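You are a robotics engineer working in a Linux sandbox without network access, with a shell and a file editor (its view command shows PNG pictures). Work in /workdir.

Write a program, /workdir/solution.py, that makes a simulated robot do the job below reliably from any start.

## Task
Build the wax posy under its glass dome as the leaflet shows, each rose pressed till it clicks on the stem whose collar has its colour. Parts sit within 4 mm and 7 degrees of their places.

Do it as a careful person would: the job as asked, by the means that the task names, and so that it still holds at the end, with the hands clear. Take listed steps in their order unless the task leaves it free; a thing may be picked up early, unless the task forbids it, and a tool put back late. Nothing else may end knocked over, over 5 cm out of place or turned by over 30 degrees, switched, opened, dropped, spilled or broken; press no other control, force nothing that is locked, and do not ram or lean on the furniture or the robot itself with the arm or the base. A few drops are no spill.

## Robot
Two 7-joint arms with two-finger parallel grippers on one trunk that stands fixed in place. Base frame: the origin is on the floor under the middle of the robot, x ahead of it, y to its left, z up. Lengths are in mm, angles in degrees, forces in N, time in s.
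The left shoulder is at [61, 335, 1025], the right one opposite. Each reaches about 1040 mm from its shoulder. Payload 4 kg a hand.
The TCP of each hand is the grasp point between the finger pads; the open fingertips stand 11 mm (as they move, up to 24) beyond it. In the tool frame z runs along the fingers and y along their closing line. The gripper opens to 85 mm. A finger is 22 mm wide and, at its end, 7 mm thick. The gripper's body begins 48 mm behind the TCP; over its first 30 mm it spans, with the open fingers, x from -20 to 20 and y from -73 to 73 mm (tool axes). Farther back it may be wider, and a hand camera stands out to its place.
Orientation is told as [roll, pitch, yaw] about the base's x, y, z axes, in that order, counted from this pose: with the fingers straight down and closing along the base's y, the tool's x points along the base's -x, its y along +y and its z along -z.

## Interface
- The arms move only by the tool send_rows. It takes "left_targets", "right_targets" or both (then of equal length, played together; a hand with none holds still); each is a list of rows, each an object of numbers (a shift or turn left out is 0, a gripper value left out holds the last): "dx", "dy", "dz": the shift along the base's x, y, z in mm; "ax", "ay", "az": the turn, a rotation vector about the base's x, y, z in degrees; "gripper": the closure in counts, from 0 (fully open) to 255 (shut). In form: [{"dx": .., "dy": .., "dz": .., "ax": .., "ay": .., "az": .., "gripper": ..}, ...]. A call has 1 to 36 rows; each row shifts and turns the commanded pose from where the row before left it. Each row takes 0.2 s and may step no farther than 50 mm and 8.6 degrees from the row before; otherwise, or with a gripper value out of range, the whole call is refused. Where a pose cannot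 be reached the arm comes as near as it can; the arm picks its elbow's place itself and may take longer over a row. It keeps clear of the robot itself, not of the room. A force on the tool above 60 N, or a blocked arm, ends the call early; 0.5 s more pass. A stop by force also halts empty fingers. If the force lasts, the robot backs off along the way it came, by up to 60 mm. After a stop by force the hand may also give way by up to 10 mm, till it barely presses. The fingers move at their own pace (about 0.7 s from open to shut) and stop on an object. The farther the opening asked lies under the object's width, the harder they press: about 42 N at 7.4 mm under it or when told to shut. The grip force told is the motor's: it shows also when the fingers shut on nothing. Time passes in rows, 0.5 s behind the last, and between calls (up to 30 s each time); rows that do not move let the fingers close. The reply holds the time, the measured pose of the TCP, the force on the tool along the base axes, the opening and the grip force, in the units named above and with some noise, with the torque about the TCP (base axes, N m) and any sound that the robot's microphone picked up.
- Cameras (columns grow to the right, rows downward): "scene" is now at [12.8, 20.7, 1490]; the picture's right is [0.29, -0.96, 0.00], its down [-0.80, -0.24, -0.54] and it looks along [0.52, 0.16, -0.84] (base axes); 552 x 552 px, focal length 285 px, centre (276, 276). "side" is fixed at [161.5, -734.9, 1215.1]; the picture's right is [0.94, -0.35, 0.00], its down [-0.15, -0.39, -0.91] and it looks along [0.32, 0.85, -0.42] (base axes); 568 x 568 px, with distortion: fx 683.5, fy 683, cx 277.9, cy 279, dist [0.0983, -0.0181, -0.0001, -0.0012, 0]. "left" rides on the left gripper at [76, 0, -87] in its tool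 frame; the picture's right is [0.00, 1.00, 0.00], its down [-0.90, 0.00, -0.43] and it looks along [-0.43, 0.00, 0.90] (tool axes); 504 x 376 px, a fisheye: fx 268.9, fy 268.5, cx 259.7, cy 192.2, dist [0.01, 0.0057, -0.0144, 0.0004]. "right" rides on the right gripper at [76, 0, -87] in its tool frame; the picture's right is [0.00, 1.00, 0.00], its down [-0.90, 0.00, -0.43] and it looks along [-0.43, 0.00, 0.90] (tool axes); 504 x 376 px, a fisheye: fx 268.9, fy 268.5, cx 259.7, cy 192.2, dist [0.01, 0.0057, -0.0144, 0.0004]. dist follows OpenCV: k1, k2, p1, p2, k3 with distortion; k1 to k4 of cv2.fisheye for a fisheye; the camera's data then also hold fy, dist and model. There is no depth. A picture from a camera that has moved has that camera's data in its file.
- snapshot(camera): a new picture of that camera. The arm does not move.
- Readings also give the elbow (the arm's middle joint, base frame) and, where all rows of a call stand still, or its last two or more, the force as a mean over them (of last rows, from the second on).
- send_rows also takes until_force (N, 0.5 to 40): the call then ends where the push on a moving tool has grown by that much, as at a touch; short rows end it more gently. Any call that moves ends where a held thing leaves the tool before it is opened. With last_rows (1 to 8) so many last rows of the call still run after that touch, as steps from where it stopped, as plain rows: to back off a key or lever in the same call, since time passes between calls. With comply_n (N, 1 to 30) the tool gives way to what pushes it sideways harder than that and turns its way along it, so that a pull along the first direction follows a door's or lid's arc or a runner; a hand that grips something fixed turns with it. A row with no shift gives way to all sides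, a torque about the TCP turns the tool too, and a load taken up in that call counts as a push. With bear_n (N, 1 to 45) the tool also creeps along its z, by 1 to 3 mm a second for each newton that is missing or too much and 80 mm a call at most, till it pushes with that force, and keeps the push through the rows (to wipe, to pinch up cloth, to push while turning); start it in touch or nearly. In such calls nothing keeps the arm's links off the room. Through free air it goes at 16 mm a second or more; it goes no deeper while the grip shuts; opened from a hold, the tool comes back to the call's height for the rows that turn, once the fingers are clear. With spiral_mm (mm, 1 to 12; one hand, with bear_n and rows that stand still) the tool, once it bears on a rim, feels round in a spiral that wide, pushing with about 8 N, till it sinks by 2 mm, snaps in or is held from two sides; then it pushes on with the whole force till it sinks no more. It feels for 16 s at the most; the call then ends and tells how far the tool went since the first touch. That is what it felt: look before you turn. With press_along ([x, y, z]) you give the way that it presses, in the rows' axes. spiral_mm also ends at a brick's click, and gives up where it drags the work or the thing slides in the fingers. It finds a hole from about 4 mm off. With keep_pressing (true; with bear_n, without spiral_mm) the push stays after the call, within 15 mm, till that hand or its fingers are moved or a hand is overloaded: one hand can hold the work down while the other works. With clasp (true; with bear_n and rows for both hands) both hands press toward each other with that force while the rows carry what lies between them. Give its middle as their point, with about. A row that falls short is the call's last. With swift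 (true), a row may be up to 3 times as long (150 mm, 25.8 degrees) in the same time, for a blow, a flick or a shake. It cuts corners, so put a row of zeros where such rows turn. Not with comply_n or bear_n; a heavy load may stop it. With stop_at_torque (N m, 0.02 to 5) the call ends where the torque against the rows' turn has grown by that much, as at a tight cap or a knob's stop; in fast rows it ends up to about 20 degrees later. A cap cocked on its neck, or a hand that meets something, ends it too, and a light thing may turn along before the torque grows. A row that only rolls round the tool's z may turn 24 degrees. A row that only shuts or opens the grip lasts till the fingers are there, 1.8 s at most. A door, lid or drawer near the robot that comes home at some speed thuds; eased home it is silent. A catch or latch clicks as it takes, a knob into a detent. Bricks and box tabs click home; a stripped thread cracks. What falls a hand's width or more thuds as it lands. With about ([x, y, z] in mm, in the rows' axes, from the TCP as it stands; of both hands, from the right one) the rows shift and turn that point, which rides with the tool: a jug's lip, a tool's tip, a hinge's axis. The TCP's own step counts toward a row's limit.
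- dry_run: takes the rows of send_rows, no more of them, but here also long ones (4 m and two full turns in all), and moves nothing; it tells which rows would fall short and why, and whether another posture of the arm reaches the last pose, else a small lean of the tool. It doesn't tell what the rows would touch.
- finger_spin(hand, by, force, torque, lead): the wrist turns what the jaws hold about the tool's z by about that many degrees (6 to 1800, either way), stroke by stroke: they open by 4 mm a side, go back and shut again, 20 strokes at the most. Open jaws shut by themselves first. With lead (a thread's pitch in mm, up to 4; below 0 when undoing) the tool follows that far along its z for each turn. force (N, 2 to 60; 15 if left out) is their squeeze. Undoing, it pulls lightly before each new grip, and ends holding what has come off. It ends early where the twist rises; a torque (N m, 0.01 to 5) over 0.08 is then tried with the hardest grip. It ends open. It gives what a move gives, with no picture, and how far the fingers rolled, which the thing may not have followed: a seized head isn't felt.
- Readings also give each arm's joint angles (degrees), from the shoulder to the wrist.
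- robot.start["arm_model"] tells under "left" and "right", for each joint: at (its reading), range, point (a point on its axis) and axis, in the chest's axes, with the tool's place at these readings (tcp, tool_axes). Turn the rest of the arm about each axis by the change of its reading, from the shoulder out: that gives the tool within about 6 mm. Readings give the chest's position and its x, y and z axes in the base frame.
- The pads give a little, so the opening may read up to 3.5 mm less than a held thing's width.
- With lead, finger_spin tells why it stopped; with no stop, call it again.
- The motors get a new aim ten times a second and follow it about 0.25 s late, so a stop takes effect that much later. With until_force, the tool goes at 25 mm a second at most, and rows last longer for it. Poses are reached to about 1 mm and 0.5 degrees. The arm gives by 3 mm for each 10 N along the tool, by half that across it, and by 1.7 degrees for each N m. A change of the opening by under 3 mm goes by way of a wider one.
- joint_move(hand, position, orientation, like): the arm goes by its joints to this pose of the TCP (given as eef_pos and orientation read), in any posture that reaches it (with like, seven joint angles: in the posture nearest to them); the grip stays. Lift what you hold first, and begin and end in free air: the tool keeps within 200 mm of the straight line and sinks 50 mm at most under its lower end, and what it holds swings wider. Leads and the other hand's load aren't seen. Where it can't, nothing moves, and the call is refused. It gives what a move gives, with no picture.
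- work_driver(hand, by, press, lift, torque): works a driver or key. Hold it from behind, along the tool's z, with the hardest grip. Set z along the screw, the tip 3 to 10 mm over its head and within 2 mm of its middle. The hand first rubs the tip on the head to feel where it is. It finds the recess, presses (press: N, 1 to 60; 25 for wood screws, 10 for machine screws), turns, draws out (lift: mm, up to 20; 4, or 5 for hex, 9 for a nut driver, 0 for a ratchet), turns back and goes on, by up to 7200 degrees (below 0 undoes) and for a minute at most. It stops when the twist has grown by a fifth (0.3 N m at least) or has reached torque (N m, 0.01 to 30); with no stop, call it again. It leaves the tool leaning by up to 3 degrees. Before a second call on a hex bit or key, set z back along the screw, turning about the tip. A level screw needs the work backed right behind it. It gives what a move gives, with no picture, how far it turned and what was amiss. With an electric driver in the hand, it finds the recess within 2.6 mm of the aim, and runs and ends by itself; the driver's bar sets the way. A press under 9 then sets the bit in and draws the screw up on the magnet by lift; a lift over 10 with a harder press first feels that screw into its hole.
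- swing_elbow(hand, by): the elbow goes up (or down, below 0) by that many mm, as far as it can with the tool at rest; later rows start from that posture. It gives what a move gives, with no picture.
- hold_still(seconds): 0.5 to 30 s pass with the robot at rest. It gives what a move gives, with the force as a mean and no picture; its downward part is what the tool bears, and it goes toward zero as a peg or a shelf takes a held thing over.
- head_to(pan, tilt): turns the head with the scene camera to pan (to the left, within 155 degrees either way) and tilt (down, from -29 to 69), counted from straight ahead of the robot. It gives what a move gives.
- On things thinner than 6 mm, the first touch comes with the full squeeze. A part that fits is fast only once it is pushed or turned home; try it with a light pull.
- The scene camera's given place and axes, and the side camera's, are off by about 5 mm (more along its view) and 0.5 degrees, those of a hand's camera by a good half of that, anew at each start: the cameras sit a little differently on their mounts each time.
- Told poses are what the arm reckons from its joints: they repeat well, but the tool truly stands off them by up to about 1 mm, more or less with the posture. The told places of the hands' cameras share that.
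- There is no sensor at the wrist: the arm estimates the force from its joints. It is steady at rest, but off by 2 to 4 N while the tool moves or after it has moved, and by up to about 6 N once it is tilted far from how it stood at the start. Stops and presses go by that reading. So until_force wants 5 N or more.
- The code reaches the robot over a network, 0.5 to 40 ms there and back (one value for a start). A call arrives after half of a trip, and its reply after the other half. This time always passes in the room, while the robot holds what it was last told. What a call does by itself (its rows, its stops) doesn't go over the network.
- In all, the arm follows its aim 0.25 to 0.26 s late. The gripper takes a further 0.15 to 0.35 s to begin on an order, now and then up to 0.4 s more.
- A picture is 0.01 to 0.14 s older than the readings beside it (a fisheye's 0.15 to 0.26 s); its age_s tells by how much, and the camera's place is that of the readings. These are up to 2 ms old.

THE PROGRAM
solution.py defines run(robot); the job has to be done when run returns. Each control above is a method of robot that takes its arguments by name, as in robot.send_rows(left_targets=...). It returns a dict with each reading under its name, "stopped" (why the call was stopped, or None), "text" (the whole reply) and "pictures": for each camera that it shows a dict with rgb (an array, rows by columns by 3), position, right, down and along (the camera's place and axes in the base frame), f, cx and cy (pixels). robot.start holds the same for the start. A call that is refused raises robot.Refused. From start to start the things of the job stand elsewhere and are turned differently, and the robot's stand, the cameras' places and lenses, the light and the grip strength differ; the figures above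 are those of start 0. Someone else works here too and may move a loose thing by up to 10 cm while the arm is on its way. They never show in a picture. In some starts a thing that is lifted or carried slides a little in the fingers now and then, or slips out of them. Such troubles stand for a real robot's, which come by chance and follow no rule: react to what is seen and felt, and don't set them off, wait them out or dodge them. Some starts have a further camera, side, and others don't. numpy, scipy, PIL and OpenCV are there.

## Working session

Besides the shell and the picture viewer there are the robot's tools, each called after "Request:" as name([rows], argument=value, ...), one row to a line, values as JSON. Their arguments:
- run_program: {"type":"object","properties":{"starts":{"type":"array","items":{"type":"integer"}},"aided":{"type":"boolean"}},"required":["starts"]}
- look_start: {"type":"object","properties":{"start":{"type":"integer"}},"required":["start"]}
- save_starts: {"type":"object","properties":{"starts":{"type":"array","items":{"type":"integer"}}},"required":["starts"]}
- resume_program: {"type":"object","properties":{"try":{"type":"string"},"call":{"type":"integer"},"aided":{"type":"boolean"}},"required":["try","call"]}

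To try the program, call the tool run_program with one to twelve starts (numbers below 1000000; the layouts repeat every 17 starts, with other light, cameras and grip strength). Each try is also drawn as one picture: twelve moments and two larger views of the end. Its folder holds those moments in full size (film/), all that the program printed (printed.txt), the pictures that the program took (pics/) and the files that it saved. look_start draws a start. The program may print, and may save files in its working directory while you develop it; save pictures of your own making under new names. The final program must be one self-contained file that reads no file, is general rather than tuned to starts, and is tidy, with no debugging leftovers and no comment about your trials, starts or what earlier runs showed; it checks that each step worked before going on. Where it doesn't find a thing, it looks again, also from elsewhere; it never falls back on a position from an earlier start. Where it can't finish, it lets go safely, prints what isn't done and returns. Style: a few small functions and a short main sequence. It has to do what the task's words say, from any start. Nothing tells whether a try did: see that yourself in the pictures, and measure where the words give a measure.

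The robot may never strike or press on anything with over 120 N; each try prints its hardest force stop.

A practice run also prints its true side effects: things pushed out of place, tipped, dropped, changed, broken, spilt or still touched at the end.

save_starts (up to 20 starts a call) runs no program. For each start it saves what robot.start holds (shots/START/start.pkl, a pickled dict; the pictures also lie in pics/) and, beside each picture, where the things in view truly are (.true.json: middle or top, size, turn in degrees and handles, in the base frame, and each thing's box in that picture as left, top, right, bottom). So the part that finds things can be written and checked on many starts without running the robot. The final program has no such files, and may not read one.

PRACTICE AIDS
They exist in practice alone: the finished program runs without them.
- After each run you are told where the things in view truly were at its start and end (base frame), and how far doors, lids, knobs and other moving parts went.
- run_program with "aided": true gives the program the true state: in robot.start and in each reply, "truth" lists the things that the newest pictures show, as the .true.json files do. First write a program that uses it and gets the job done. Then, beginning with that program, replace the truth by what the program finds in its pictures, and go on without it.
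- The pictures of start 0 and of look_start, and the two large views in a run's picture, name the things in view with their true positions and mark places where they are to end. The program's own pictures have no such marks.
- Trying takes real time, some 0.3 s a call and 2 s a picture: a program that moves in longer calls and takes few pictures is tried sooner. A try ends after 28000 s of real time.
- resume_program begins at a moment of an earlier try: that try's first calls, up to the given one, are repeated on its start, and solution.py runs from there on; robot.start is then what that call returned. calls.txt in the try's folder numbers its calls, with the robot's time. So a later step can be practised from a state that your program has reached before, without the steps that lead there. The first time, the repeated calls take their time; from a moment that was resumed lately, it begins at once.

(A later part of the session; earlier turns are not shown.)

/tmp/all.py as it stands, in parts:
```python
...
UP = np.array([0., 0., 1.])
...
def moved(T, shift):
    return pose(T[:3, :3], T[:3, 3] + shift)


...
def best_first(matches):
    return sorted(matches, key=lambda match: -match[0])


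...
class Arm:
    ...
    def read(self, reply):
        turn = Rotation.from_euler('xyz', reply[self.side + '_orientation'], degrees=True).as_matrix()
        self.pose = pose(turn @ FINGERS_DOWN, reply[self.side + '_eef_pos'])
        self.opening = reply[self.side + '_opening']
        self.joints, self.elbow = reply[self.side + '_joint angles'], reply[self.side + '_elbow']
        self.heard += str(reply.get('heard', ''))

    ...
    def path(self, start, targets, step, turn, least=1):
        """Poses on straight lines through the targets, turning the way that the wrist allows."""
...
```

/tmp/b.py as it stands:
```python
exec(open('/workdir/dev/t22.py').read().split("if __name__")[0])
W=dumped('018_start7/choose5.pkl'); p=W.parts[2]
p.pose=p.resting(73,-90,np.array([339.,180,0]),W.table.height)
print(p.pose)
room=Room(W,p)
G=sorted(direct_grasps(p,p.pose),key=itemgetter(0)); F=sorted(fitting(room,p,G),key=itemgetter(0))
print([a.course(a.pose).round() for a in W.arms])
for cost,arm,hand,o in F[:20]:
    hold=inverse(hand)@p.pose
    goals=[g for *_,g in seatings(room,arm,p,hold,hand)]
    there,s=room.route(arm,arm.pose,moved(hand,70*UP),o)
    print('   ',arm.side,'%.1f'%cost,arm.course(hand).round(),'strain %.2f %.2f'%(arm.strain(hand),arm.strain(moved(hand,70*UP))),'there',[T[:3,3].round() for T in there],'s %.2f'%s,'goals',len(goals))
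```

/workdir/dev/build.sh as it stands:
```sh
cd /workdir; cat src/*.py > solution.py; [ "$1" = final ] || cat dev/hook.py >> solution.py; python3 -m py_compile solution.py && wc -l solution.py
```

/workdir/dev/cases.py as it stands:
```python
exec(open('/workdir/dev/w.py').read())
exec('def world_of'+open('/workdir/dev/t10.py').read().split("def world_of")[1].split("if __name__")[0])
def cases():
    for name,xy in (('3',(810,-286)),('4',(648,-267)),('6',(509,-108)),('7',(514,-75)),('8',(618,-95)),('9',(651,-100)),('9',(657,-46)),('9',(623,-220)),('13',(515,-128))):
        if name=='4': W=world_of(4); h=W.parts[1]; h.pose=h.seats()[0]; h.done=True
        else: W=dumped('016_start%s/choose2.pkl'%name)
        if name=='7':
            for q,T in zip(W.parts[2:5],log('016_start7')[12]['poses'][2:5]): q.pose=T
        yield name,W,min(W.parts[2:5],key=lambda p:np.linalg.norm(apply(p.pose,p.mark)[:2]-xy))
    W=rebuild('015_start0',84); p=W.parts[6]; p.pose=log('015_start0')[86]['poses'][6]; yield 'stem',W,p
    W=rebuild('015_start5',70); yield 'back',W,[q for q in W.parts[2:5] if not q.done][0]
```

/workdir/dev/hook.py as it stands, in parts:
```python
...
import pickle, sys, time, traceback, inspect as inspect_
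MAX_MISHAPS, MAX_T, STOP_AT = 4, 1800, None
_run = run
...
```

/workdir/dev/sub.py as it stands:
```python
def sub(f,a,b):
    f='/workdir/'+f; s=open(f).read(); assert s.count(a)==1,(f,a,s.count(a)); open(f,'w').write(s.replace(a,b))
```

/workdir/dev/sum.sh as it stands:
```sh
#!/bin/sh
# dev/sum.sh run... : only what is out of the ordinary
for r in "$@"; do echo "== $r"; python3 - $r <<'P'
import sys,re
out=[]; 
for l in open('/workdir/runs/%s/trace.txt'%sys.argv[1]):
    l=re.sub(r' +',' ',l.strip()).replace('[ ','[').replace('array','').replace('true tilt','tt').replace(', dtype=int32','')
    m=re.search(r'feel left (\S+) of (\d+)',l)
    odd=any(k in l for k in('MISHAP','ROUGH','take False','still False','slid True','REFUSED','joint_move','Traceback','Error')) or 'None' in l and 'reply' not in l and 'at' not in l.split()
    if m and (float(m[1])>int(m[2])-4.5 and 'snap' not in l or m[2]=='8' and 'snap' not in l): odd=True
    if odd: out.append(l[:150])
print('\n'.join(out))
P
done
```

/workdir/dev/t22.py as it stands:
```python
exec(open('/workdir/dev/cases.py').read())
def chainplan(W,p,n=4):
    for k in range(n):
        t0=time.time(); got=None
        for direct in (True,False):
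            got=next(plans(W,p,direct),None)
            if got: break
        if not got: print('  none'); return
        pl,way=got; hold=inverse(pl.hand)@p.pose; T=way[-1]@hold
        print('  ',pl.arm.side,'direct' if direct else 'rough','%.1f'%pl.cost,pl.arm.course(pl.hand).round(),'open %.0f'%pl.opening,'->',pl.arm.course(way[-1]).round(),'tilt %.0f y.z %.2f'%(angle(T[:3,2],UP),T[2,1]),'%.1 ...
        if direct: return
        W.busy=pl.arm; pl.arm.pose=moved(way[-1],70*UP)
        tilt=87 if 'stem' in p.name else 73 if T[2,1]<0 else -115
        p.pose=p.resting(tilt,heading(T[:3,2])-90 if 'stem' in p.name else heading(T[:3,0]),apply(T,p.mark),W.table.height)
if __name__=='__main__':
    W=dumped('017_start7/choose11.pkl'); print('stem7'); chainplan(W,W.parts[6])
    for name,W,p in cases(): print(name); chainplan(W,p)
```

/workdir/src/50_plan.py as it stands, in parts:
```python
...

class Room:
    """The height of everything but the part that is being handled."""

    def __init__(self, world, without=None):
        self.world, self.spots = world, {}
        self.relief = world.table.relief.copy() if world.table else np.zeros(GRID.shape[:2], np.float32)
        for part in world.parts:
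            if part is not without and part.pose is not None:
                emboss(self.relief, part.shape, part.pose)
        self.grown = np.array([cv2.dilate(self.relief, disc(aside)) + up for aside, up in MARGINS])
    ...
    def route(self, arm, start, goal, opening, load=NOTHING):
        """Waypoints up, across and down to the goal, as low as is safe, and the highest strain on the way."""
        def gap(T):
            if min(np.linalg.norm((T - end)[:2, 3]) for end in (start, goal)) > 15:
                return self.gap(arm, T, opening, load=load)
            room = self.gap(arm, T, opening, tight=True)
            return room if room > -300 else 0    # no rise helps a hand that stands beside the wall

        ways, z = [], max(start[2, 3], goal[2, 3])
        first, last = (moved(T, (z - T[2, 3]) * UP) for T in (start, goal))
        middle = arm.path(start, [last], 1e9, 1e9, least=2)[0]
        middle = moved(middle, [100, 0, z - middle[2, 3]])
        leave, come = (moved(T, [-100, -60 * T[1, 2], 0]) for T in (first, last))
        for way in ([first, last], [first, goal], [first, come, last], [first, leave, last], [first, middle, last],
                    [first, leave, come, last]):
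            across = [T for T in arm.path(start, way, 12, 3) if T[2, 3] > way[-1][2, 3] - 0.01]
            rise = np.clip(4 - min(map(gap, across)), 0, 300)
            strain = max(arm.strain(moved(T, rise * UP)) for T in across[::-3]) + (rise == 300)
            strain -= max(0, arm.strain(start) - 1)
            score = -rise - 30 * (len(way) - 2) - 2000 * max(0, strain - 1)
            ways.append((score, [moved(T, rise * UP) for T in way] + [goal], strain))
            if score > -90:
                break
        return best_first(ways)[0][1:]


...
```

```bash
cd /workdir; sed -i 's/p.resting(73,-90,/p.resting(73,90,/' /tmp/b.py; python3 /tmp/b.py
```

```text
[[  0.    -0.29  -0.96 371.44]
 [  1.     0.     0.   180.  ]
 [  0.    -0.96   0.29 742.56]
 [  0.     0.     0.     1.  ]]
[array([311., 116., 854.,   0.,  -0.,   0.]), array([ 389., -551.,  999.,  -90.,   -0.,    0.])]
    right 4.8 [ 325.  180.  763. -180.   -0.  -45.] strain 0.89 0.91 there [array([ 389., -551.,  999.]), array([ 457., -186.,  999.]), array([325., 180., 999.]), array([325., 180., 833.])] s 1.11 goals 1
    right 5.2 [ 327.  180.  764. -180.   -0.  -37.] strain 0.84 0.78 there [array([ 389., -551.,  999.]), array([ 458., -186.,  999.]), array([327., 180., 999.]), array([327., 180., 834.])] s 1.05 goals 0
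    right 5.4 [ 328.  180.  766. -180.   -0.  -45.] strain 0.89 0.90 there [array([ 389., -551.,  999.]), array([ 459., -186.,  999.]), array([328., 180., 999.]), array([328., 180., 836.])] s 1.11 goals 1
    right 6.1 [ 331.  180.  767. -180.   -0.  -37.] strain 0.83 0.76 there [array([ 389., -551.,  999.]), array([ 460., -186.,  999.]), array([331., 180., 999.]), array([331., 180., 837.])] s 1.05 goals 0
    right 6.7 [ 329.  180.  766. -180.    0.  -29.] strain 0.70 0.59 there [array([ 389., -551.,  999.]), array([ 459., -186.,  999.]), array([329., 180., 999.]), array([329., 180., 836.])] s 0.99 goals 0
    right 7.3 [ 324.  180.  762. -180.   -0.  -53.] strain 0.84 0.96 there [array([ 389., -551.,  999.]), array([ 456., -186.,  999.]), array([324., 180., 999.]), array([324., 180., 832.])] s 1.17 goals 1
    right 7.5 [ 326.  180.  764. -180.   -0.  -53.] strain 0.85 0.96 there [array([ 389., -551.,  999.]), array([ 457., -186.,  999.]), array([326., 180., 999.]), array([326., 180., 834.])] s 1.17 goals 1
    right 7.6 [ 333.  180.  768. -180.    0.  -29.] strain 0.68 0.57 there [array([ 389., -551.,  999.]), array([ 461., -186.,  999.]), array([333., 180., 999.]), array([333., 180., 838.])] s 0.98 goals 0
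    right 8.0 [ 325.  180.  764. -180.   -0.  -45.] strain 0.89 0.91 there [array([ 389., -551.,  999.]), array([ 457., -186.,  999.]), array([325., 180., 999.]), array([325., 180., 834.])] s 1.11 goals 1
    right 8.3 [ 327.  180.  765. -180.   -0.  -37.] strain 0.84 0.78 there [array([ 389., -551.,  999.]), array([ 458., -186.,  999.]), array([327., 180., 999.]), array([327., 180., 835.])] s 1.05 goals 0
    right 8.3 [ 325.  180.  763. -180.   -0.  -59.] strain 0.76 0.94 there [array([ 389., -551.,  999.]), array([ 457., -186.,  999.]), array([325., 180., 999.]), array([325., 180., 833.])] s 1.21 goals 1
    right 8.4 [ 328.  180.  766. -180.   -0.  -45.] strain 0.89 0.90 there [array([ 389., -551.,  999.]), array([ 459., -186.,  999.]), array([328., 180., 999.]), array([328., 180., 836.])] s 1.11 goals 1
    right 8.6 [ 322.  180.  761. -180.   -0.  -59.] strain 0.75 0.94 there [array([ 389., -551.,  999.]), array([ 456., -186.,  999.]), array([322., 180., 999.]), array([322., 180., 831.])] s 1.22 goals 1
    right 9.1 [ 331.  180.  767. -180.   -0.  -37.] strain 0.83 0.76 there [array([ 389., -551.,  999.]), array([ 460., -186.,  999.]), array([331., 180., 999.]), array([331., 180., 837.])] s 1.05 goals 0
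    right 9.7 [ 329.  180.  766. -180.    0.  -29.] strain 0.70 0.59 there [array([ 389., -551.,  999.]), array([ 459., -186.,  999.]), array([329., 180., 999.]), array([329., 180., 836.])] s 0.99 goals 0
    right 10.5 [ 326.  180.  764. -180.   -0.  -53.] strain 0.85 0.96 there [array([ 389., -551.,  999.]), array([ 457., -186.,  999.]), array([326., 180., 999.]), array([326., 180., 834.])] s 1.17 goals 1
    right 10.6 [ 324.  180.  762. -180.   -0.  -53.] strain 0.84 0.96 there [array([ 389., -551.,  999.]), array([ 456., -186.,  999.]), array([324., 180., 999.]), array([324., 180., 832.])] s 1.17 goals 1
    right 10.6 [ 333.  180.  768. -180.    0.  -29.] strain 0.68 0.57 there [array([ 389., -551.,  999.]), array([ 461., -186.,  999.]), array([333., 180., 999.]), array([333., 180., 838.])] s 0.98 goals 0
    right 11.3 [ 325.  180.  763. -180.   -0.  -59.] strain 0.76 0.94 there [array([ 389., -551.,  999.]), array([ 457., -186.,  999.]), array([325., 180., 999.]), array([325., 180., 833.])] s 1.21 goals 1
    right 11.8 [ 322.  180.  761. -180.   -0.  -59.] strain 0.75 0.94 there [array([ 389., -551.,  999.]), array([ 456., -186.,  999.]), array([322., 180., 999.]), array([322., 180., 831.])] s 1.22 goals 1
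```

```bash
cd /workdir; python3 - <<'E'
exec(open('/workdir/dev/sub.py').read())
s=open('src/50_plan.py').read()
a=s.index("        ways, z = [], max(start[2, 3], goal[2, 3])"); b=s.index("        return best_first(ways)[0][1:]")
s=s[:a]+'''        ways = []
        for way in detours(arm, start, goal):
            across = [T for T in arm.path(start, way, 12, 3) if abs(T[2, 3] - way[0][2, 3]) < 0.01]
            rise = np.clip(4 - min(map(gap, across)), 0, 300)
            strain = max(arm.strain(moved(T, rise * UP)) for T in across[::-3]) + (rise == 300)
            strain -= max(0, arm.strain(start) - 1)
            score = -rise - 30 * (len(way) - 2) - 2000 * max(0, strain - 1)
            ways.append((score, [moved(T, rise * UP) for T in way] + [goal], strain))
            if score > -90:
                break
'''+s[b:]
s=s.replace('''class Room:
''','''def detours(arm, start, goal):
    """Level ways from over the start to over the goal: straight on, or bent round whatever may stand between."""
    for z in [max(start[2, 3], goal[2, 3])] + [goal[2, 3] + 50] * int(start[2, 3] > goal[2, 3] + 100):
        first, last = (moved(T, (z - T[2, 3]) * UP) for T in (start, goal))
        middle = arm.path(start, [last], 1e9, 1e9, least=2)[0]
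        middle = moved(middle, [100, 0, z - middle[2, 3]])
        leave, come = (moved(T, [-100, -60 * T[1, 2], 0]) for T in (first, last))
        for via in ([], [come], [leave], [middle], [leave, come]):
            yield [first, *via, last]


class Room:
''')
open('src/50_plan.py','w').write(s)
E
python3 /tmp/b.py | head -5;  python3 dev/t22.py
```

```text
[[  0.    -0.29  -0.96 371.44]
 [  1.     0.     0.   180.  ]
 [  0.    -0.96   0.29 742.56]
 [  0.     0.     0.     1.  ]]
[array([311., 116., 854.,   0.,  -0.,   0.]), array([ 389., -551.,  999.,  -90.,   -0.,    0.])]
stem7
   right rough 22.8 [534.  72. 766.   0.   0. -15.] open 32 -> [ 330.  175.  768. -141.  -10.   -3.] tilt 87 y.z -0.96 7.7s
   left direct 7.4 [340. 223. 761.  90. -59.  -0.] open 23 -> [431. 111. 821.  75.  27.  -7.] tilt 0 y.z 0.00 0.1s
3
   right rough 17.7 [ 804. -308.  761. -120.   52.  -30.] open 38 -> [ 454. -229.  767. -244.  -48.  -26.] tilt 73 y.z -0.96 8.7s
   left direct 8.0 [ 452. -235.  766.  150.  -15.  -25.] open 36 -> [613.  71. 813.  60.  38. -22.] tilt 0 y.z -0.00 0.1s
4
   right rough 12.2 [ 655. -274.  769.  -28.    3.  -19.] open 35 -> [487. 178. 770. -62.  -8. -18.] tilt 73 y.z -0.96 9.8s
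   right direct 1.8 [495. 171. 765. -60.  39.  23.] open 36 -> [461.  31. 812. -60. -24. -14.] tilt 0 y.z -0.00 0.1s
6
   right rough 6.3 [ 497. -109.  771.    0.    0.   15.] open 36 -> [342. -33. 770. -66.  25.  12.] tilt 73 y.z -0.96 10.5s
   right direct 2.9 [ 333.  -18.  764. -240.  -39.  -23.] open 36 -> [ 423.   50.  814. -180.    0.   28.] tilt 0 y.z -0.00 0.1s
7
   right rough 9.0 [508. -63. 775. -60.  13.   8.] open 36 -> [335. 182. 767.  12. -12.  16.] tilt 73 y.z -0.96 9.6s
   right direct 3.8 [ 326.  180.  762. -180.   -0.  -45.] open 36 -> [463.  76. 814. -60. -24. -14.] tilt 0 y.z -0.00 0.1s
8
   right rough 17.6 [617. -95. 766.  -0.   0. -15.] open 61 -> [ 404.  144.  766. -170.   -8.    5.] tilt 73 y.z -0.96 8.1s
   right direct 6.4 [ 395.  158.  766. -240.  -25.  -15.] open 36 -> [510.  30. 811. -60. -38. -22.] tilt 0 y.z 0.00 0.1s
9
   right rough 15.2 [ 643. -113.  775. -105.    0.    0.] open 28 -> [445.  65. 767. -47.  11.   7.] tilt 73 y.z -0.96 7.6s
   right direct 3.7 [ 424.  100.  764. -240.  -32.  -19.] open 36 -> [562.  29. 813. -59. -31. -18.] tilt 0 y.z 0.00 0.1s
9
   left rough 6.3 [660. -43. 768. 195.   8. -29.] open 36 -> [669. 386. 769. 260.  30.  -5.] tilt 73 y.z -0.96 7.8s
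   left direct 3.5 [670. 404. 763.  90. -45.  -0.] open 36 -> [562.  72. 814.  61.  24. -14.] tilt 0 y.z -0.00 0.1s
9
   right rough 1.7 [ 621. -212.  774.  -75.    0.    0.] open 36 -> [428.  95. 769. -63. -12.  -6.] tilt 73 y.z -0.96 7.7s
   right direct 3.6 [ 424.  100.  764. -240.  -32.  -19.] open 36 -> [562.  29. 813. -59. -31. -18.] tilt 0 y.z -0.00 0.1s
13
   right rough 4.3 [ 505. -124.  772. -180.  -12.    0.] open 35 -> [ 405.  120.  770. -235.    2.   16.] tilt 73 y.z -0.96 9.2s
   right direct 3.5 [ 394.  130.  765. -240.  -32.  -19.] open 36 -> [463. -21. 813. -60. -31. -18.] tilt 0 y.z 0.00 0.1s
stem
   right rough 6.3 [499.  -0. 766.   0.   0.  15.] open 22 -> [ 340.  180.  767. -176.    1.  -15.] tilt 87 y.z -1.00 7.7s
   right direct 5.4 [ 327.  180.  761. -180.   -0.  -59.] open 23 -> [ 443.  116.  821. -242.   25.   13.] tilt 0 y.z 0.00 0.1s
back
   right rough 21.4 [298. 144. 768. -60. -13.  -8.] open 29 -> [317. 180. 769.   1.   0. -15.] tilt 115 y.z 0.91 6.8s
   right rough 17.7 [ 304.  180.  763. -180.   -0.  -60.] open 27 -> [305. 180. 788.  -0.  -0. -60.] tilt 125 y.z -0.82 11.8s
   right rough 1.1 [341. 180. 768.   0.   0.   0.] open 36 -> [ 339.  180.  769. -180.    0.    0.] tilt 73 y.z -0.96 11.3s
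   right direct 2.8 [ 326.  180.  764. -180.   -0.  -45.] open 36 -> [ 425.  102.  814. -181.    0.   28.] tilt 0 y.z -0.00 0.1s
```

```bash
cd /workdir; sed -i 's/MAX_MISHAPS, MAX_T, STOP_AT = 4, 1800, None/MAX_MISHAPS, MAX_T, STOP_AT = 7, 2400, None/' dev/hook.py; sh dev/build.sh
```

```text
1485 solution.py
```

Request:
run_program(starts=[3,7,8,13,1,2], aided=true)

```text
start 3: the program ran to its end; ended at 845 s after 798 calls; force stops 0; side effects: none; picture: runs/020_start3/film.png
truly, at the start (base frame, mm): green stem holder middle [446.0, 239.0, 756.0], turned 47.0 degrees; short stem middle [614.0, -61.0, 771.0], turned -90.0 degrees; medium stem middle [614.0, -141.0, 777.0], turned -90.0 degrees; long stem middle [614.0, -101.0, 784.0], turned -90.0 degrees; tall stem middle [615.0, -181.0, 798.0], turned -90.0 degrees; wax leaf middle [470.0, 35.0, 743.0], turned 117.0 degrees; wax leaf middle [478.0, 141.0, 743.0], turned -11.0 degrees; wax leaf middle [809.0, -286.0, 740.0], turned -174.0 degrees; glass dome middle [629.0, 332.0, 831.0], turned -141.0 degrees; yellow wax rose middle [464.0, -110.0, 767.0], turned 133.0 degrees; red wax rose middle [535.0, -249.0, 757.0], turned -126.0 degrees; pink wax rose middle [601.0, -262.0, 757.0], turned 174.0 degrees; white wax rose middle [679.0, -256.0, 757.0], turned -69.0 degrees; rose rest middle [518.0, -132.0, 749.0], turned -92.0 degrees; stem rest middle [614.0, -121.0, 752.0], turned -90.0 degrees; leaf rest middle [675.0, -135.0, 751.0], turned -90.0 degrees
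truly, at the end (base frame, mm): green stem holder middle [600.0, 51.0, 774.0], turned 29.0 degrees; short stem middle [585.0, 26.0, 785.0], turned -61.0 degrees; medium stem middle [586.0, 76.0, 791.0], turned 75.0 degrees; long stem middle [630.0, 51.0, 798.0], turned -120.0 degrees; tall stem middle [600.0, 51.0, 812.0], turned -103.0 degrees; wax leaf middle [619.0, 16.0, 787.0], turned -151.0 degrees; wax leaf middle [621.0, 84.0, 787.0], turned -31.0 degrees; wax leaf middle [561.0, 51.0, 787.0], turned 89.0 degrees; glass dome middle [601.0, 51.0, 849.0], turned 158.0 degrees; yellow wax rose middle [585.0, 26.0, 815.0], turned 104.0 degrees; red wax rose middle [586.0, 76.0, 828.0], turned -127.0 degrees; pink wax rose middle [632.0, 53.0, 841.0], turned 54.0 degrees; white wax rose middle [601.0, 51.0, 870.0], turned -24.0 degrees; red collar middle [480.0, 570.0, 747.0], turned -76.0 degrees; black centring cap middle [575.0, 545.0, 748.0], turned -99.0 degrees; brass wick pin middle [670.0, 567.0, 807.0], turned -90.0 degrees
Starting over, as there is no way to take the leaf.
The posy stands under its dome.
t=845

start 7: the program ran to its end; ended at 974 s after 774 calls; force stops 0; side effects: none; picture: runs/020_start7/film.png
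truly, at the start (base frame, mm): green stem holder middle [343.0, 327.0, 756.0], turned 86.0 degrees; short stem middle [449.0, -34.0, 771.0], turned -90.0 degrees; medium stem middle [449.0, -114.0, 777.0], turned -90.0 degrees; long stem middle [449.0, -74.0, 784.0], turned -90.0 degrees; tall stem middle [449.0, -154.0, 798.0], turned -90.0 degrees; wax leaf middle [289.0, 96.0, 743.0], turned 116.0 degrees; wax leaf middle [514.0, -75.0, 755.0], turned 12.0 degrees; wax leaf middle [591.0, -215.0, 743.0], turned 114.0 degrees; glass dome middle [494.0, 271.0, 831.0], turned -96.0 degrees; yellow wax rose middle [270.0, -1.0, 757.0], turned -105.0 degrees; red wax rose middle [338.0, 21.0, 757.0], turned -9.0 degrees; pink wax rose middle [429.0, -220.0, 757.0], turned 0.0 degrees; white wax rose middle [312.0, -196.0, 757.0], turned -42.0 degrees; leaflet middle [634.0, 70.0, 888.0], turned -90.0 degrees; stem rest middle [449.0, -94.0, 752.0], turned -90.0 degrees; walnut base middle [450.0, 100.0, 753.0], turned -90.0 degrees
truly, at the end (base frame, mm): green stem holder middle [450.0, 101.0, 774.0], turned 32.0 degrees; short stem middle [448.0, -28.0, 771.0], turned -88.0 degrees; medium stem middle [448.0, -107.0, 778.0], turned -89.0 degrees; long stem middle [448.0, -67.0, 784.0], turned -88.0 degrees; tall stem middle [449.0, -146.0, 798.0], turned -89.0 degrees; wax leaf middle [469.0, 136.0, 787.0], turned -28.0 degrees; wax leaf middle [514.0, -68.0, 744.0], turned 7.0 degrees; wax leaf middle [427.0, 96.0, 770.0], turned 155.0 degrees; glass dome middle [393.0, 315.0, 831.0], turned -62.0 degrees; yellow wax rose middle [270.0, -1.0, 757.0], turned -105.0 degrees; red wax rose middle [338.0, 21.0, 757.0], turned -9.0 degrees; pink wax rose middle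 [429.0, -220.0, 757.0], turned 0.0 degrees; white wax rose middle [312.0, -196.0, 757.0], turned -42.0 degrees; leaf rest middle [545.0, -78.0, 751.0], turned -78.0 degrees; stem rest middle [448.0, -88.0, 752.0], turned -89.0 degrees; rose rest middle [350.0, -90.0, 749.0], turned -90.0 degrees
Starting over, as the left arm fell short.
Starting over, as the right arm was stopped: stopped in row 22 (right hand): the held thing left the tool; the commanded pose is now the measured one.
Starting over, as the left arm was stopped: stopped in row 14 (left hand): the held thing left the tool; the commanded pose is now the measured one.
Starting over, as the leaf is no longer held.
Starting over, as the leaf is no longer held.
Starting over, as the leaf is no longer held.
Starting over, as the leaf is no longer held.
Starting over, as the leaf is no longer held.
ABORTED
t=974

start 8: the program ran to its end; ended at 1104 s after 1000 calls; force stops 0; side effects: none; picture: runs/020_start8/film.png
truly, at the start (base frame, mm): green stem holder middle [361.0, 39.0, 756.0], turned -2.0 degrees; short stem middle [512.0, -86.0, 771.0], turned -88.0 degrees; medium stem middle [516.0, -166.0, 777.0], turned -88.0 degrees; long stem middle [514.0, -126.0, 784.0], turned -88.0 degrees; tall stem middle [517.0, -206.0, 798.0], turned -88.0 degrees; wax leaf middle [436.0, -56.0, 743.0], turned 92.0 degrees; wax leaf middle [450.0, -256.0, 743.0], turned 53.0 degrees; wax leaf middle [618.0, -95.0, 752.0], turned 35.0 degrees; glass dome middle [504.0, 286.0, 831.0], turned -94.0 degrees; yellow wax rose middle [409.0, -252.0, 757.0], turned 108.0 degrees; red wax rose middle [325.0, -203.0, 757.0], turned 9.0 degrees; pink wax rose middle [539.0, -274.0, 757.0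], turned -163.0 degrees; white wax rose middle [337.0, -109.0, 757.0], turned 139.0 degrees; leaflet middle [686.0, 35.0, 888.0], turned -90.0 degrees; walnut base middle [500.0, 50.0, 753.0], turned -90.0 degrees; leaf rest middle [575.0, -135.0, 751.0], turned -90.0 degrees
truly, at the end (base frame, mm): green stem holder middle [499.0, 51.0, 774.0], turned -88.0 degrees; short stem middle [486.0, 26.0, 785.0], turned -26.0 degrees; medium stem middle [484.0, 75.0, 792.0], turned 108.0 degrees; long stem middle [529.0, 52.0, 798.0], turned -100.0 degrees; tall stem middle [499.0, 52.0, 812.0], turned -85.0 degrees; wax leaf middle [518.0, 86.0, 787.0], turned -28.0 degrees; wax leaf middle [520.0, 17.0, 787.0], turned -148.0 degrees; wax leaf middle [460.0, 49.0, 787.0], turned 92.0 degrees; glass dome middle [500.0, 52.0, 849.0], turned -93.0 degrees; yellow wax rose middle [486.0, 26.0, 815.0], turned 62.0 degrees; red wax rose middle [484.0, 73.0, 828.0], turned -51.0 degrees; pink wax rose middle [529.0, 53.0, 841.0], turned -148.0 degrees; white wax rose middle [497.0, 53.0, 870.0], turned 94.0 degrees; red collar middle [380.0, 570.0, 747.0], turned -76.0 degrees; brass wick pin middle [570.0, 567.0, 807.0], turned -90.0 degrees; black centring cap middle [475.0, 545.0, 748.0], turned -99.0 degrees
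Starting over, as the leaf does not go in.
The posy stands under its dome.
t=1104

start 13: the program ran to its end; ended at 727 s after 688 calls; force stops 0; side effects: none; picture: runs/020_start13/film.png
truly, at the start (base frame, mm): green stem holder middle [297.0, 162.0, 756.0], turned 55.0 degrees; short stem middle [461.0, -126.0, 771.0], turned -95.0 degrees; medium stem middle [455.0, -206.0, 777.0], turned -95.0 degrees; long stem middle [458.0, -166.0, 784.0], turned -95.0 degrees; tall stem middle [452.0, -246.0, 798.0], turned -95.0 degrees; wax leaf middle [416.0, -323.0, 743.0], turned -87.0 degrees; wax leaf middle [302.0, 69.0, 743.0], turned 68.0 degrees; wax leaf middle [515.0, -128.0, 748.0], turned 86.0 degrees; glass dome middle [459.0, 285.0, 831.0], turned -99.0 degrees; yellow wax rose middle [275.0, -206.0, 757.0], turned -19.0 degrees; red wax rose middle [341.0, -297.0, 757.0], turned 114.0 degrees; pink wax rose middle [305.0, -112.0, 757.0], turned -88.0 degrees; white wax rose middle [313.0, -35.0, 757.0], turned 49.0 degrees; leaflet middle [635.0, -22.0, 888.0], turned -92.0 degrees; leaf rest middle [530.0, -194.0, 751.0], turned -89.0 degrees; stem rest middle [457.0, -186.0, 752.0], turned -95.0 degrees
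truly, at the end (base frame, mm): green stem holder middle [449.0, 0.0, 774.0], turned 32.0 degrees; short stem middle [435.0, -25.0, 785.0], turned -93.0 degrees; medium stem middle [434.0, 25.0, 791.0], turned 114.0 degrees; long stem middle [478.0, 3.0, 798.0], turned -106.0 degrees; tall stem middle [450.0, 0.0, 812.0], turned -93.0 degrees; wax leaf middle [470.0, -34.0, 787.0], turned -148.0 degrees; wax leaf middle [409.0, -1.0, 787.0], turned 92.0 degrees; wax leaf middle [468.0, 35.0, 787.0], turned -28.0 degrees; glass dome middle [450.0, 0.0, 849.0], turned -99.0 degrees; yellow wax rose middle [436.0, -25.0, 815.0], turned -121.0 degrees; red wax rose middle [434.0, 25.0, 828.0], turned 69.0 degrees; pink wax rose middle [478.0, 5.0, 841.0], turned -133.0 degrees; white wax rose middle [451.0, -1.0, 870.0], turned 49.0 degrees; brass wick pin middle [520.0, 517.0, 807.0], turned -90.0 degrees; black centring cap middle [425.0, 495.0, 748.0], turned -99.0 degrees; red collar middle [330.0, 520.0, 747.0], turned -76.0 degrees
The posy stands under its dome.
t=728

start 1: the program ran to its end; ended at 2313 s after 1757 calls; force stops 0; side effects: none; picture: runs/020_start1/film.png
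truly, at the start (base frame, mm): green stem holder middle [309.0, 73.0, 756.0], turned 164.0 degrees; short stem middle [460.0, -67.0, 771.0], turned -91.0 degrees; medium stem middle [459.0, -147.0, 777.0], turned -91.0 degrees; long stem middle [460.0, -107.0, 784.0], turned -91.0 degrees; tall stem middle [458.0, -187.0, 798.0], turned -91.0 degrees; wax leaf middle [414.0, -246.0, 743.0], turned 17.0 degrees; wax leaf middle [417.0, 215.0, 743.0], turned 20.0 degrees; wax leaf middle [528.0, -27.0, 743.0], turned -8.0 degrees; glass dome middle [431.0, 387.0, 831.0], turned -145.0 degrees; yellow wax rose middle [632.0, -255.0, 757.0], turned -63.0 degrees; red wax rose middle [317.0, -23.0, 757.0], turned 163.0 degrees; pink wax rose middle [330.0, -249.0, 757.0], turned -52.0 degrees; white wax rose middle [490.0, 259.0, 757.0], turned -36.0 degrees; stem rest middle [459.0, -127.0, 752.0], turned -91.0 degrees; rose rest middle [350.0, -140.0, 749.0], turned -90.0 degrees; leaflet middle [632.0, 9.0, 888.0], turned -87.0 degrees
truly, at the end (base frame, mm): green stem holder middle [450.0, 50.0, 774.0], turned 152.0 degrees; short stem middle [460.0, -67.0, 771.0], turned -91.0 degrees; medium stem middle [459.0, -147.0, 777.0], turned -91.0 degrees; long stem middle [460.0, -107.0, 784.0], turned -91.0 degrees; tall stem middle [458.0, -187.0, 798.0], turned -91.0 degrees; wax leaf middle [411.0, 48.0, 788.0], turned 94.0 degrees; wax leaf middle [471.0, 17.0, 788.0], turned -146.0 degrees; wax leaf middle [452.0, 86.0, 771.0], turned -22.0 degrees; glass dome middle [431.0, 387.0, 831.0], turned -145.0 degrees; yellow wax rose middle [632.0, -255.0, 757.0], turned -63.0 degrees; red wax rose middle [317.0, -23.0, 757.0], turned 163.0 degrees; pink wax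 rose middle [330.0, -249.0, 757.0], turned -52.0 degrees; white wax rose middle [490.0, 259.0, 757.0], turned -36.0 degrees; brass wick pin middle [520.0, 567.0, 807.0], turned -90.0 degrees; black centring cap middle [425.0, 545.0, 748.0], turned -99.0 degrees; red collar middle [330.0, 570.0, 747.0], turned -76.0 degrees
Starting over, as the left arm was stopped: stopped in row 1 (left hand): the held thing left the tool; the commanded pose is now the measured one.
Starting over, as the leaf is not found.
Starting over, as the leaf is not found.
Starting over, as the leaf is not found.
Starting over, as the leaf is not found.
Starting over, as the leaf is not found.
Starting over, as the leaf is not found.
Starting over, as the leaf is not found.
ABORTED
t=2313

start 2: the program ran to its end; ended at 1746 s after 1438 calls; force stops 0; side effects: none; picture: runs/020_start2/film.png
truly, at the start (base frame, mm): green stem holder middle [419.0, 199.0, 756.0], turned -180.0 degrees; short stem middle [560.0, -85.0, 771.0], turned -90.0 degrees; medium stem middle [560.0, -165.0, 777.0], turned -90.0 degrees; long stem middle [560.0, -125.0, 784.0], turned -90.0 degrees; tall stem middle [560.0, -205.0, 798.0], turned -90.0 degrees; wax leaf middle [611.0, -275.0, 743.0], turned -132.0 degrees; wax leaf middle [643.0, -228.0, 743.0], turned 21.0 degrees; wax leaf middle [431.0, 93.0, 743.0], turned -15.0 degrees; glass dome middle [570.0, 217.0, 831.0], turned 164.0 degrees; yellow wax rose middle [454.0, -274.0, 757.0], turned 13.0 degrees; red wax rose middle [459.0, -190.0, 767.0], turned 50.0 degrees; pink wax rose middle [418.0, -34.0, 757.0], turned -164.0 degrees; white wax rose middle [377.0, -159.0, 757.0], turned 8.0 degrees; walnut base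 middle [550.0, 50.0, 753.0], turned -90.0 degrees; leaflet middle [739.0, 38.0, 888.0], turned -91.0 degrees; rose rest middle [459.0, -172.0, 749.0], turned -98.0 degrees
truly, at the end (base frame, mm): green stem holder middle [551.0, 50.0, 774.0], turned 149.0 degrees; short stem middle [536.0, 26.0, 785.0], turned -71.0 degrees; medium stem middle [537.0, 76.0, 791.0], turned 61.0 degrees; long stem middle [657.0, 170.0, 744.0], turned 161.0 degrees; tall stem middle [583.0, -200.0, 799.0], turned -82.0 degrees; wax leaf middle [570.0, 16.0, 787.0], turned -151.0 degrees; wax leaf middle [511.0, 51.0, 787.0], turned 89.0 degrees; wax leaf middle [571.0, 84.0, 787.0], turned -31.0 degrees; glass dome middle [570.0, 217.0, 831.0], turned 164.0 degrees; yellow wax rose middle [454.0, -274.0, 757.0], turned 13.0 degrees; red wax rose middle [459.0, -190.0, 767.0], turned 50.0 degrees; pink wax rose middle [418.0, -34.0, 757.0], turned -164.0 degrees; white wax rose middle [377.0, -159.0, 757.0], turned 8.0 degrees; red collar middle [430.0, 570.0, 747.0], turned -76.0 degrees; black centring cap middle [525.0, 545.0, 748.0], turned -99.0 degrees; brass wick pin middle [620.0, 567.0, 807.0], turned -90.0 degrees
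Starting over, as the leaf is no longer held.
Starting over, as the right arm was stopped: stopped in row 6 (right hand): the held thing left the tool; the commanded pose is now the measured one.
Starting over, as the left arm was stopped: stopped in row 1 (left hand): the held thing left the tool; the commanded pose is now the measured one.
Starting over, as there is no way to take the red stem.
Starting over, as the pink stem is not found.
Starting over, as the pink stem is not found.
Starting over, as the pink stem is not found.
Starting over, as the pink stem is not found.
ABORTED
t=1746
```

```bash
cd /workdir; sh dev/sum.sh 020_start3 020_start7 020_start8 020_start13
```

```text
== 020_start3
260.2 feel left 8.0 of 11 xy [-0.2 -0.4] steps [2.1 2.3 1.6 0.2] Fz [2 5 7]
275.4 MISHAP there is no way to take the leaf choose<install_one<install (([609.9, 29.9, 856.4, 303.5, -24.3, -15.2]), ([23, 40, 4, 93, -43, 30, -108]
371.6 PLAN 5 leaf right ROUGH cost 23.8 [804.1 -308.7 764.2 -120. 39. -22.5] open 38 lean 40 cpu 4.6
412.2 feel left 8.4 of 11 xy [0.6 0.3] steps [2.1 2.4 2.7 2.6 1.9 2.6 1.6 0.2] Fz [0 1 5]
== 020_start7
254.7 feel left 8.7 of 11 xy [0.4 -0.2] steps [3.2 1.9 0.4] Fz [0 0 3]
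291.1 PLAN 3 leaf right ROUGH cost 3.1 [581.6 -219.2 767.6 -150. 0. 0. ] open 36 lean 73 cpu 14.8
338.8 MISHAP the left arm fell short go<travel<look_from (([380.9, 550.8, 904.8, 90.5, -0.4, -0. ]), ([-18, 21, 21, 109, -10, 50, 135]))
492.4 MISHAP the right arm was stopped: stopped in row 22 (right hand): the held thing left the tool; the commanded pose is now the measured one send<
745.9 leaf 0.69 None
791.6 PLAN 5 leaf right ROUGH cost 33.0 [494.5 -73.7 774. -150. -7.5 13. ] open 62 lean 104 cpu 5.6
808.6 still False score 0.38/0.70 moved [0. 0. 0.] at [491.3 -74.4 755.4] tilt 110 yaw -167 ERR [0.3 -0.4 0.4] tt 80 yaw 18.0
808.6 take False opening 62.4 F [-0.5, 0.4, 1.1]
825.1 PLAN 6 leaf right ROUGH cost 30.3 [485.8 -75.1 774.7 -195. 3.9 14.5] open 58 lean 116 cpu 5.6
843.6 still False score 0.38/0.71 moved [0. 0. 0.] at [490.3 -74.5 757.1] tilt 110 yaw -164 ERR [-0.7 -0.5 2.1] tt 80 yaw 18.0
843.6 take False opening 58.4 F [-0.5, 0.7, 0.0]
861.5 PLAN 7 leaf right ROUGH cost 8.7 [493.2 -81.9 776.6 -60. 0. 0. ] open 32 lean 78 cpu 5.3
881.7 take False opening 32.4 F [-1.3, 0.7, 0.2]
897.6 PLAN 8 leaf right ROUGH cost 31.6 [494.7 -72.4 774.3 -135. -21.2 21.2] open 59 lean 92 cpu 4.2
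914.0 still False score 0.31/0.75 moved [0. 0. 0.] at [490.3 -74.6 756.6] tilt 109 yaw -165 ERR [0.3 -0.6 1.6] tt 80 yaw 18.0
914.0 take False opening 59.2 F [-0.1, -0.3, -0.4]
944.8 PLAN 9 leaf left ROUGH cost 30.0 [494.3 -72.3 774.3 45. -21.2 21.2] open 59 lean 91 cpu 4.4
966.8 MISHAP the left arm was stopped: stopped in row 14 (left hand): the held thing left the tool; the commanded pose is now the measured one send<go
968.1 MISHAP the leaf is no longer held send<go<travel (([521.7, -75.2, 793.9, 101.3, -7.7, 1.8]), ([46, 53, 18, 71, -26, 55, 58]))
969.5 MISHAP the leaf is no longer held send<go<travel (([521.5, -75.1, 793.4, 101.3, -7.7, 1.9]), ([46, 53, 18, 71, -26, 55, 58]))
970.8 MISHAP the leaf is no longer held send<go<travel (([521.6, -75.2, 793.5, 101.3, -7.7, 1.9]), ([46, 53, 18, 71, -26, 55, 58]))
972.2 MISHAP the leaf is no longer held send<go<travel (([521.6, -75.2, 793.5, 101.3, -7.7, 1.9]), ([46, 53, 18, 71, -26, 55, 58]))
973.6 MISHAP the leaf is no longer held send<go<travel (([521.6, -75.1, 793.5, 101.3, -7.7, 1.9]), ([46, 53, 18, 71, -26, 55, 58]))
== 020_start8
118.1 still False score 0.32/1.01 moved [0. 0. 0.] at [360.6 39.2 756.6] tilt 0 yaw 88 ERR [10.6 -49.8 0.6] tt 0 yaw -3.0
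118.1 take False opening 28.8 F [0.3, -0.1, 0.7]
230.1 feel left 7.9 of 11 xy [0.3 -0.4] steps [2.6 2.6 1. 0.2] Fz [2 4 8]
240.5 feel left 8.4 of 11 xy [-0. -0.5] steps [2.2 2.5 1. ] Fz [1 1 5]
251.5 feel left 7.3 of 11 xy [-0.9 0.3] steps [2.1 2.5 1.3 1.2] Fz [0 4 4]
261.0 feel left 11.7 of 11 xy [0.5 -0.7] steps [2.1 0.4] Fz [0 3]
271.3 feel left 8.5 of 11 xy [-0.9 0.5] steps [2.1 1.8 1.1] Fz [1 3 6]
280.8 feel left 11.3 of 11 xy [-0. -0.1] steps [2.1 0.2] Fz [2 7]
290.3 feel left 11.6 of 11 xy [-0.1 -0.6] steps [1.8 0.1] Fz [0 4]
299.6 feel left 11.6 of 11 xy [0.5 -0.8] steps [2.1 0.2] Fz [0 3]
300.5 MISHAP the leaf does not go in put<install_one<install (([511.2, 69.2, 840.4, 58.5, 39.3, -22.5]), ([59, 53, 12, 80, 34, 69, 51]))
482.1 PLAN 5 leaf left ROUGH cost 4.4 [448.1 -253.5 768.7 150. -7.5 -13. ] open 36 lean 58 cpu 18.3
602.8 PLAN 7 leaf right ROUGH cost 20.6 [615.2 -93.7 763.9 -0. 0. -15. ] open 59 lean 69 cpu 8.7
666.7 PLAN 8 leaf right ROUGH cost 20.4 [409.2 -60.6 764. -60. 39. 22.5] open 28 lean 160 cpu 9.2
981.6 feel left 7.9 of 8 xy [-0.1 0.5] steps [1.6 0.8 0.1 0.3] Fz [5 7 10]
== 020_start13
271.2 PLAN 4 leaf right ROUGH cost 3.3 [426.9 -322.3 769. -180. 0. 15. ] open 36 lean 58 cpu 10.5
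```

```bash
cd /workdir; sh dev/sum.sh 020_start1 020_start2
```

```text
== 020_start1
166.9 MISHAP the left arm was stopped: stopped in row 1 (left hand): the held thing left the tool; the commanded pose is now the measured one send<go<
354.1 joint_move clock: 357.1 | left_eef_pos: [390.6, 549.7, 1000.4] | left_orientation: [-0.2, 0.1, 90.1] | left_ft_force: [-0.4, 0.1, -1.0] | left_w
419.2 leaf 0.89 ODD None
419.2 PLAN 3 leaf right ROUGH cost 2.3 [413.5 223.5 767.5 -75. 14.5 3.9] open 36 lean 88 cpu 12.9
553.3 PLAN 5 leaf right ROUGH cost 2.2 [411.6 -236.2 767. -75. 0. 0. ] open 36 lean 73 cpu 6.2
656.6 feel left 7.1 of 11 xy [0.2 0.3] steps [2.7 2.4 1.4 1.5] Fz [1 4 5]
672.0 MISHAP the leaf is not found install_one<install<<module> (([423.1, 49.8, 856.8, -180.5, -1.3, 26.4]), ([28, 57, -22, 58, 1, 86, -45]))
923.7 leaf 0.89 ODD None
923.7 MISHAP the leaf is not found install_one<install<<module> (([479.8, -275.3, 999.9, -12.5, -4.6, -20.1]), ([21, 6, 8, 112, 11, 42, 147]))
1195.5 leaf 0.89 ODD None
1195.5 MISHAP the leaf is not found install_one<install<<module> (([479.5, -275.2, 1000.5, -12.8, -4.5, -19.4]), ([34, 6, 23, 112, 8, 43, 150]))
1402.7 joint_move clock: 1407.2 | left_eef_pos: [390.6, 549.7, 999.8] | left_orientation: [0.1, -0.3, 89.9] | left_ft_force: [-1.0, -0.4, -1.9] | left
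1468.6 leaf 0.89 ODD None
1468.6 MISHAP the leaf is not found install_one<install<<module> (([479.6, -275. , 999.3, -12.7, -4.2, -19.8]), ([-8, 8, -24, 111, 18, 44, 140]))
1744.0 leaf 0.89 ODD None
1744.0 MISHAP the leaf is not found install_one<install<<module> (([479.7, -275. , 999.4, -12.9, -4.3, -19.6]), ([0, 7, -14, 111, 15, 44, 142]))
2024.8 leaf 0.89 ODD None
2024.8 MISHAP the leaf is not found install_one<install<<module> (([478.6, -274.7, 999.9, -12.8, -4.3, -19.5]), ([10, 6, -4, 112, 13, 43, 145]))
2165.4 joint_move clock: 2168.6 | left_eef_pos: [390.0, 550.5, 999.8] | left_orientation: [0.1, 0.0, 90.0] | left_ft_force: [0.2, 0.5, -1.1] | left_wr
2312.6 leaf 0.89 ODD None
2312.6 MISHAP the leaf is not found install_one<install<<module> (([479.4, -275.1, 998.8, -12.7, -4.3, -19.6]), ([24, 6, 11, 112, 10, 43, 148]))
== 020_start2
229.6 PLAN 3 leaf right ROUGH cost 2.8 [618.6 -281.4 767.9 -225. 0. 0. ] open 36 lean 73 cpu 19.4
336.5 PLAN 5 leaf right ROUGH cost 1.7 [640.6 -219.9 767.9 -75. 0. 0. ] open 36 lean 73 cpu 8.1
363.3 MISHAP the leaf is no longer held send<go<travel (([640.3, -219.1, 858.8, -74.8, 0.1, 0. ]), ([-3, 51, -30, 68, 25, 66, 78]))
457.1 PLAN 6 leaf right ROUGH cost 0.9 [634.3 -217.5 774.1 -75. 0. 0. ] open 36 lean 61 cpu 7.7
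622.4 MISHAP the right arm was stopped: stopped in row 6 (right hand): the held thing left the tool; the commanded pose is now the measured one send<g
709.0 PLAN 10 red stem left ROUGH cost 24.8 [556.6 -128.5 771.9 60. -39. 22.5] open 50 lean 57 cpu 6.6
769.8 PLAN 11 red stem left ROUGH cost 4.4 [471.8 139.4 764.1 165. 0. 0. ] open 23 lean 87 cpu 7.6
872.1 MISHAP the left arm was stopped: stopped in row 1 (left hand): the held thing left the tool; the commanded pose is now the measured one send<fee
935.2 PLAN 13 red stem right ROUGH cost 18.8 [551.9 -133.6 775.4 -120. 13. -7.5] open 31 lean 100 cpu 5.3
967.7 take False opening 31.0 F [1.8, -0.8, -2.4]
984.1 MISHAP there is no way to take the red stem choose<install_one<install (([519. , -178.9, 859.5, -6.3, -0. , -0.2]), ([14, 35, -5, 94, 4, 50, 152
1218.7 pink stem 0.39 ODD None
1262.8 PLAN 15 red stem right ROUGH cost 3.0 [567.2 -107.2 775.5 -135. 0. 0. ] open 22 lean 64 cpu 6.0
1285.6 take False opening 23.0 F [0.5, 0.5, -3.0]
1302.2 PLAN 16 red stem right ROUGH cost 6.4 [567.5 -107.1 776. -150. 7.5 -13. ] open 22 lean 81 cpu 5.6
1325.6 take False opening 22.0 F [1.4, -0.9, -2.4]
1342.8 PLAN 17 red stem right ROUGH cost 3.6 [560.4 -112.4 773.8 -150. 0. 0. ] open 22 lean 87 cpu 6.4
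1445.8 MISHAP the pink stem is not found install_one<install<<module> (([548.7, 54.2, 860. , -236.5, 43.6, 22.2]), ([7, 61, -20, 64, -32, 67, -59]))
1548.7 INSPECT pink stem score 0.39 None cpu 9
1548.7 MISHAP the pink stem is not found install_one<install<<module> (([425.5, 492.1, 859.8, 48.5, 0.2, -0.1]), ([-20, 26, 4, 111, -3, 42, 158]))
1646.2 INSPECT pink stem score 0.39 None cpu 11
1646.2 MISHAP the pink stem is not found install_one<install<<module> (([425. , 492.3, 859.7, 48.3, 0.2, -0.3]), ([-19, 26, 6, 111, -4, 41, 160]))
1745.5 INSPECT pink stem score 0.39 None cpu 10
1745.5 MISHAP the pink stem is not found install_one<install<<module> (([424.7, 493. , 859.6, 48.3, 0. , 0. ]), ([-19, 26, 6, 111, -4, 42, 160]))
```

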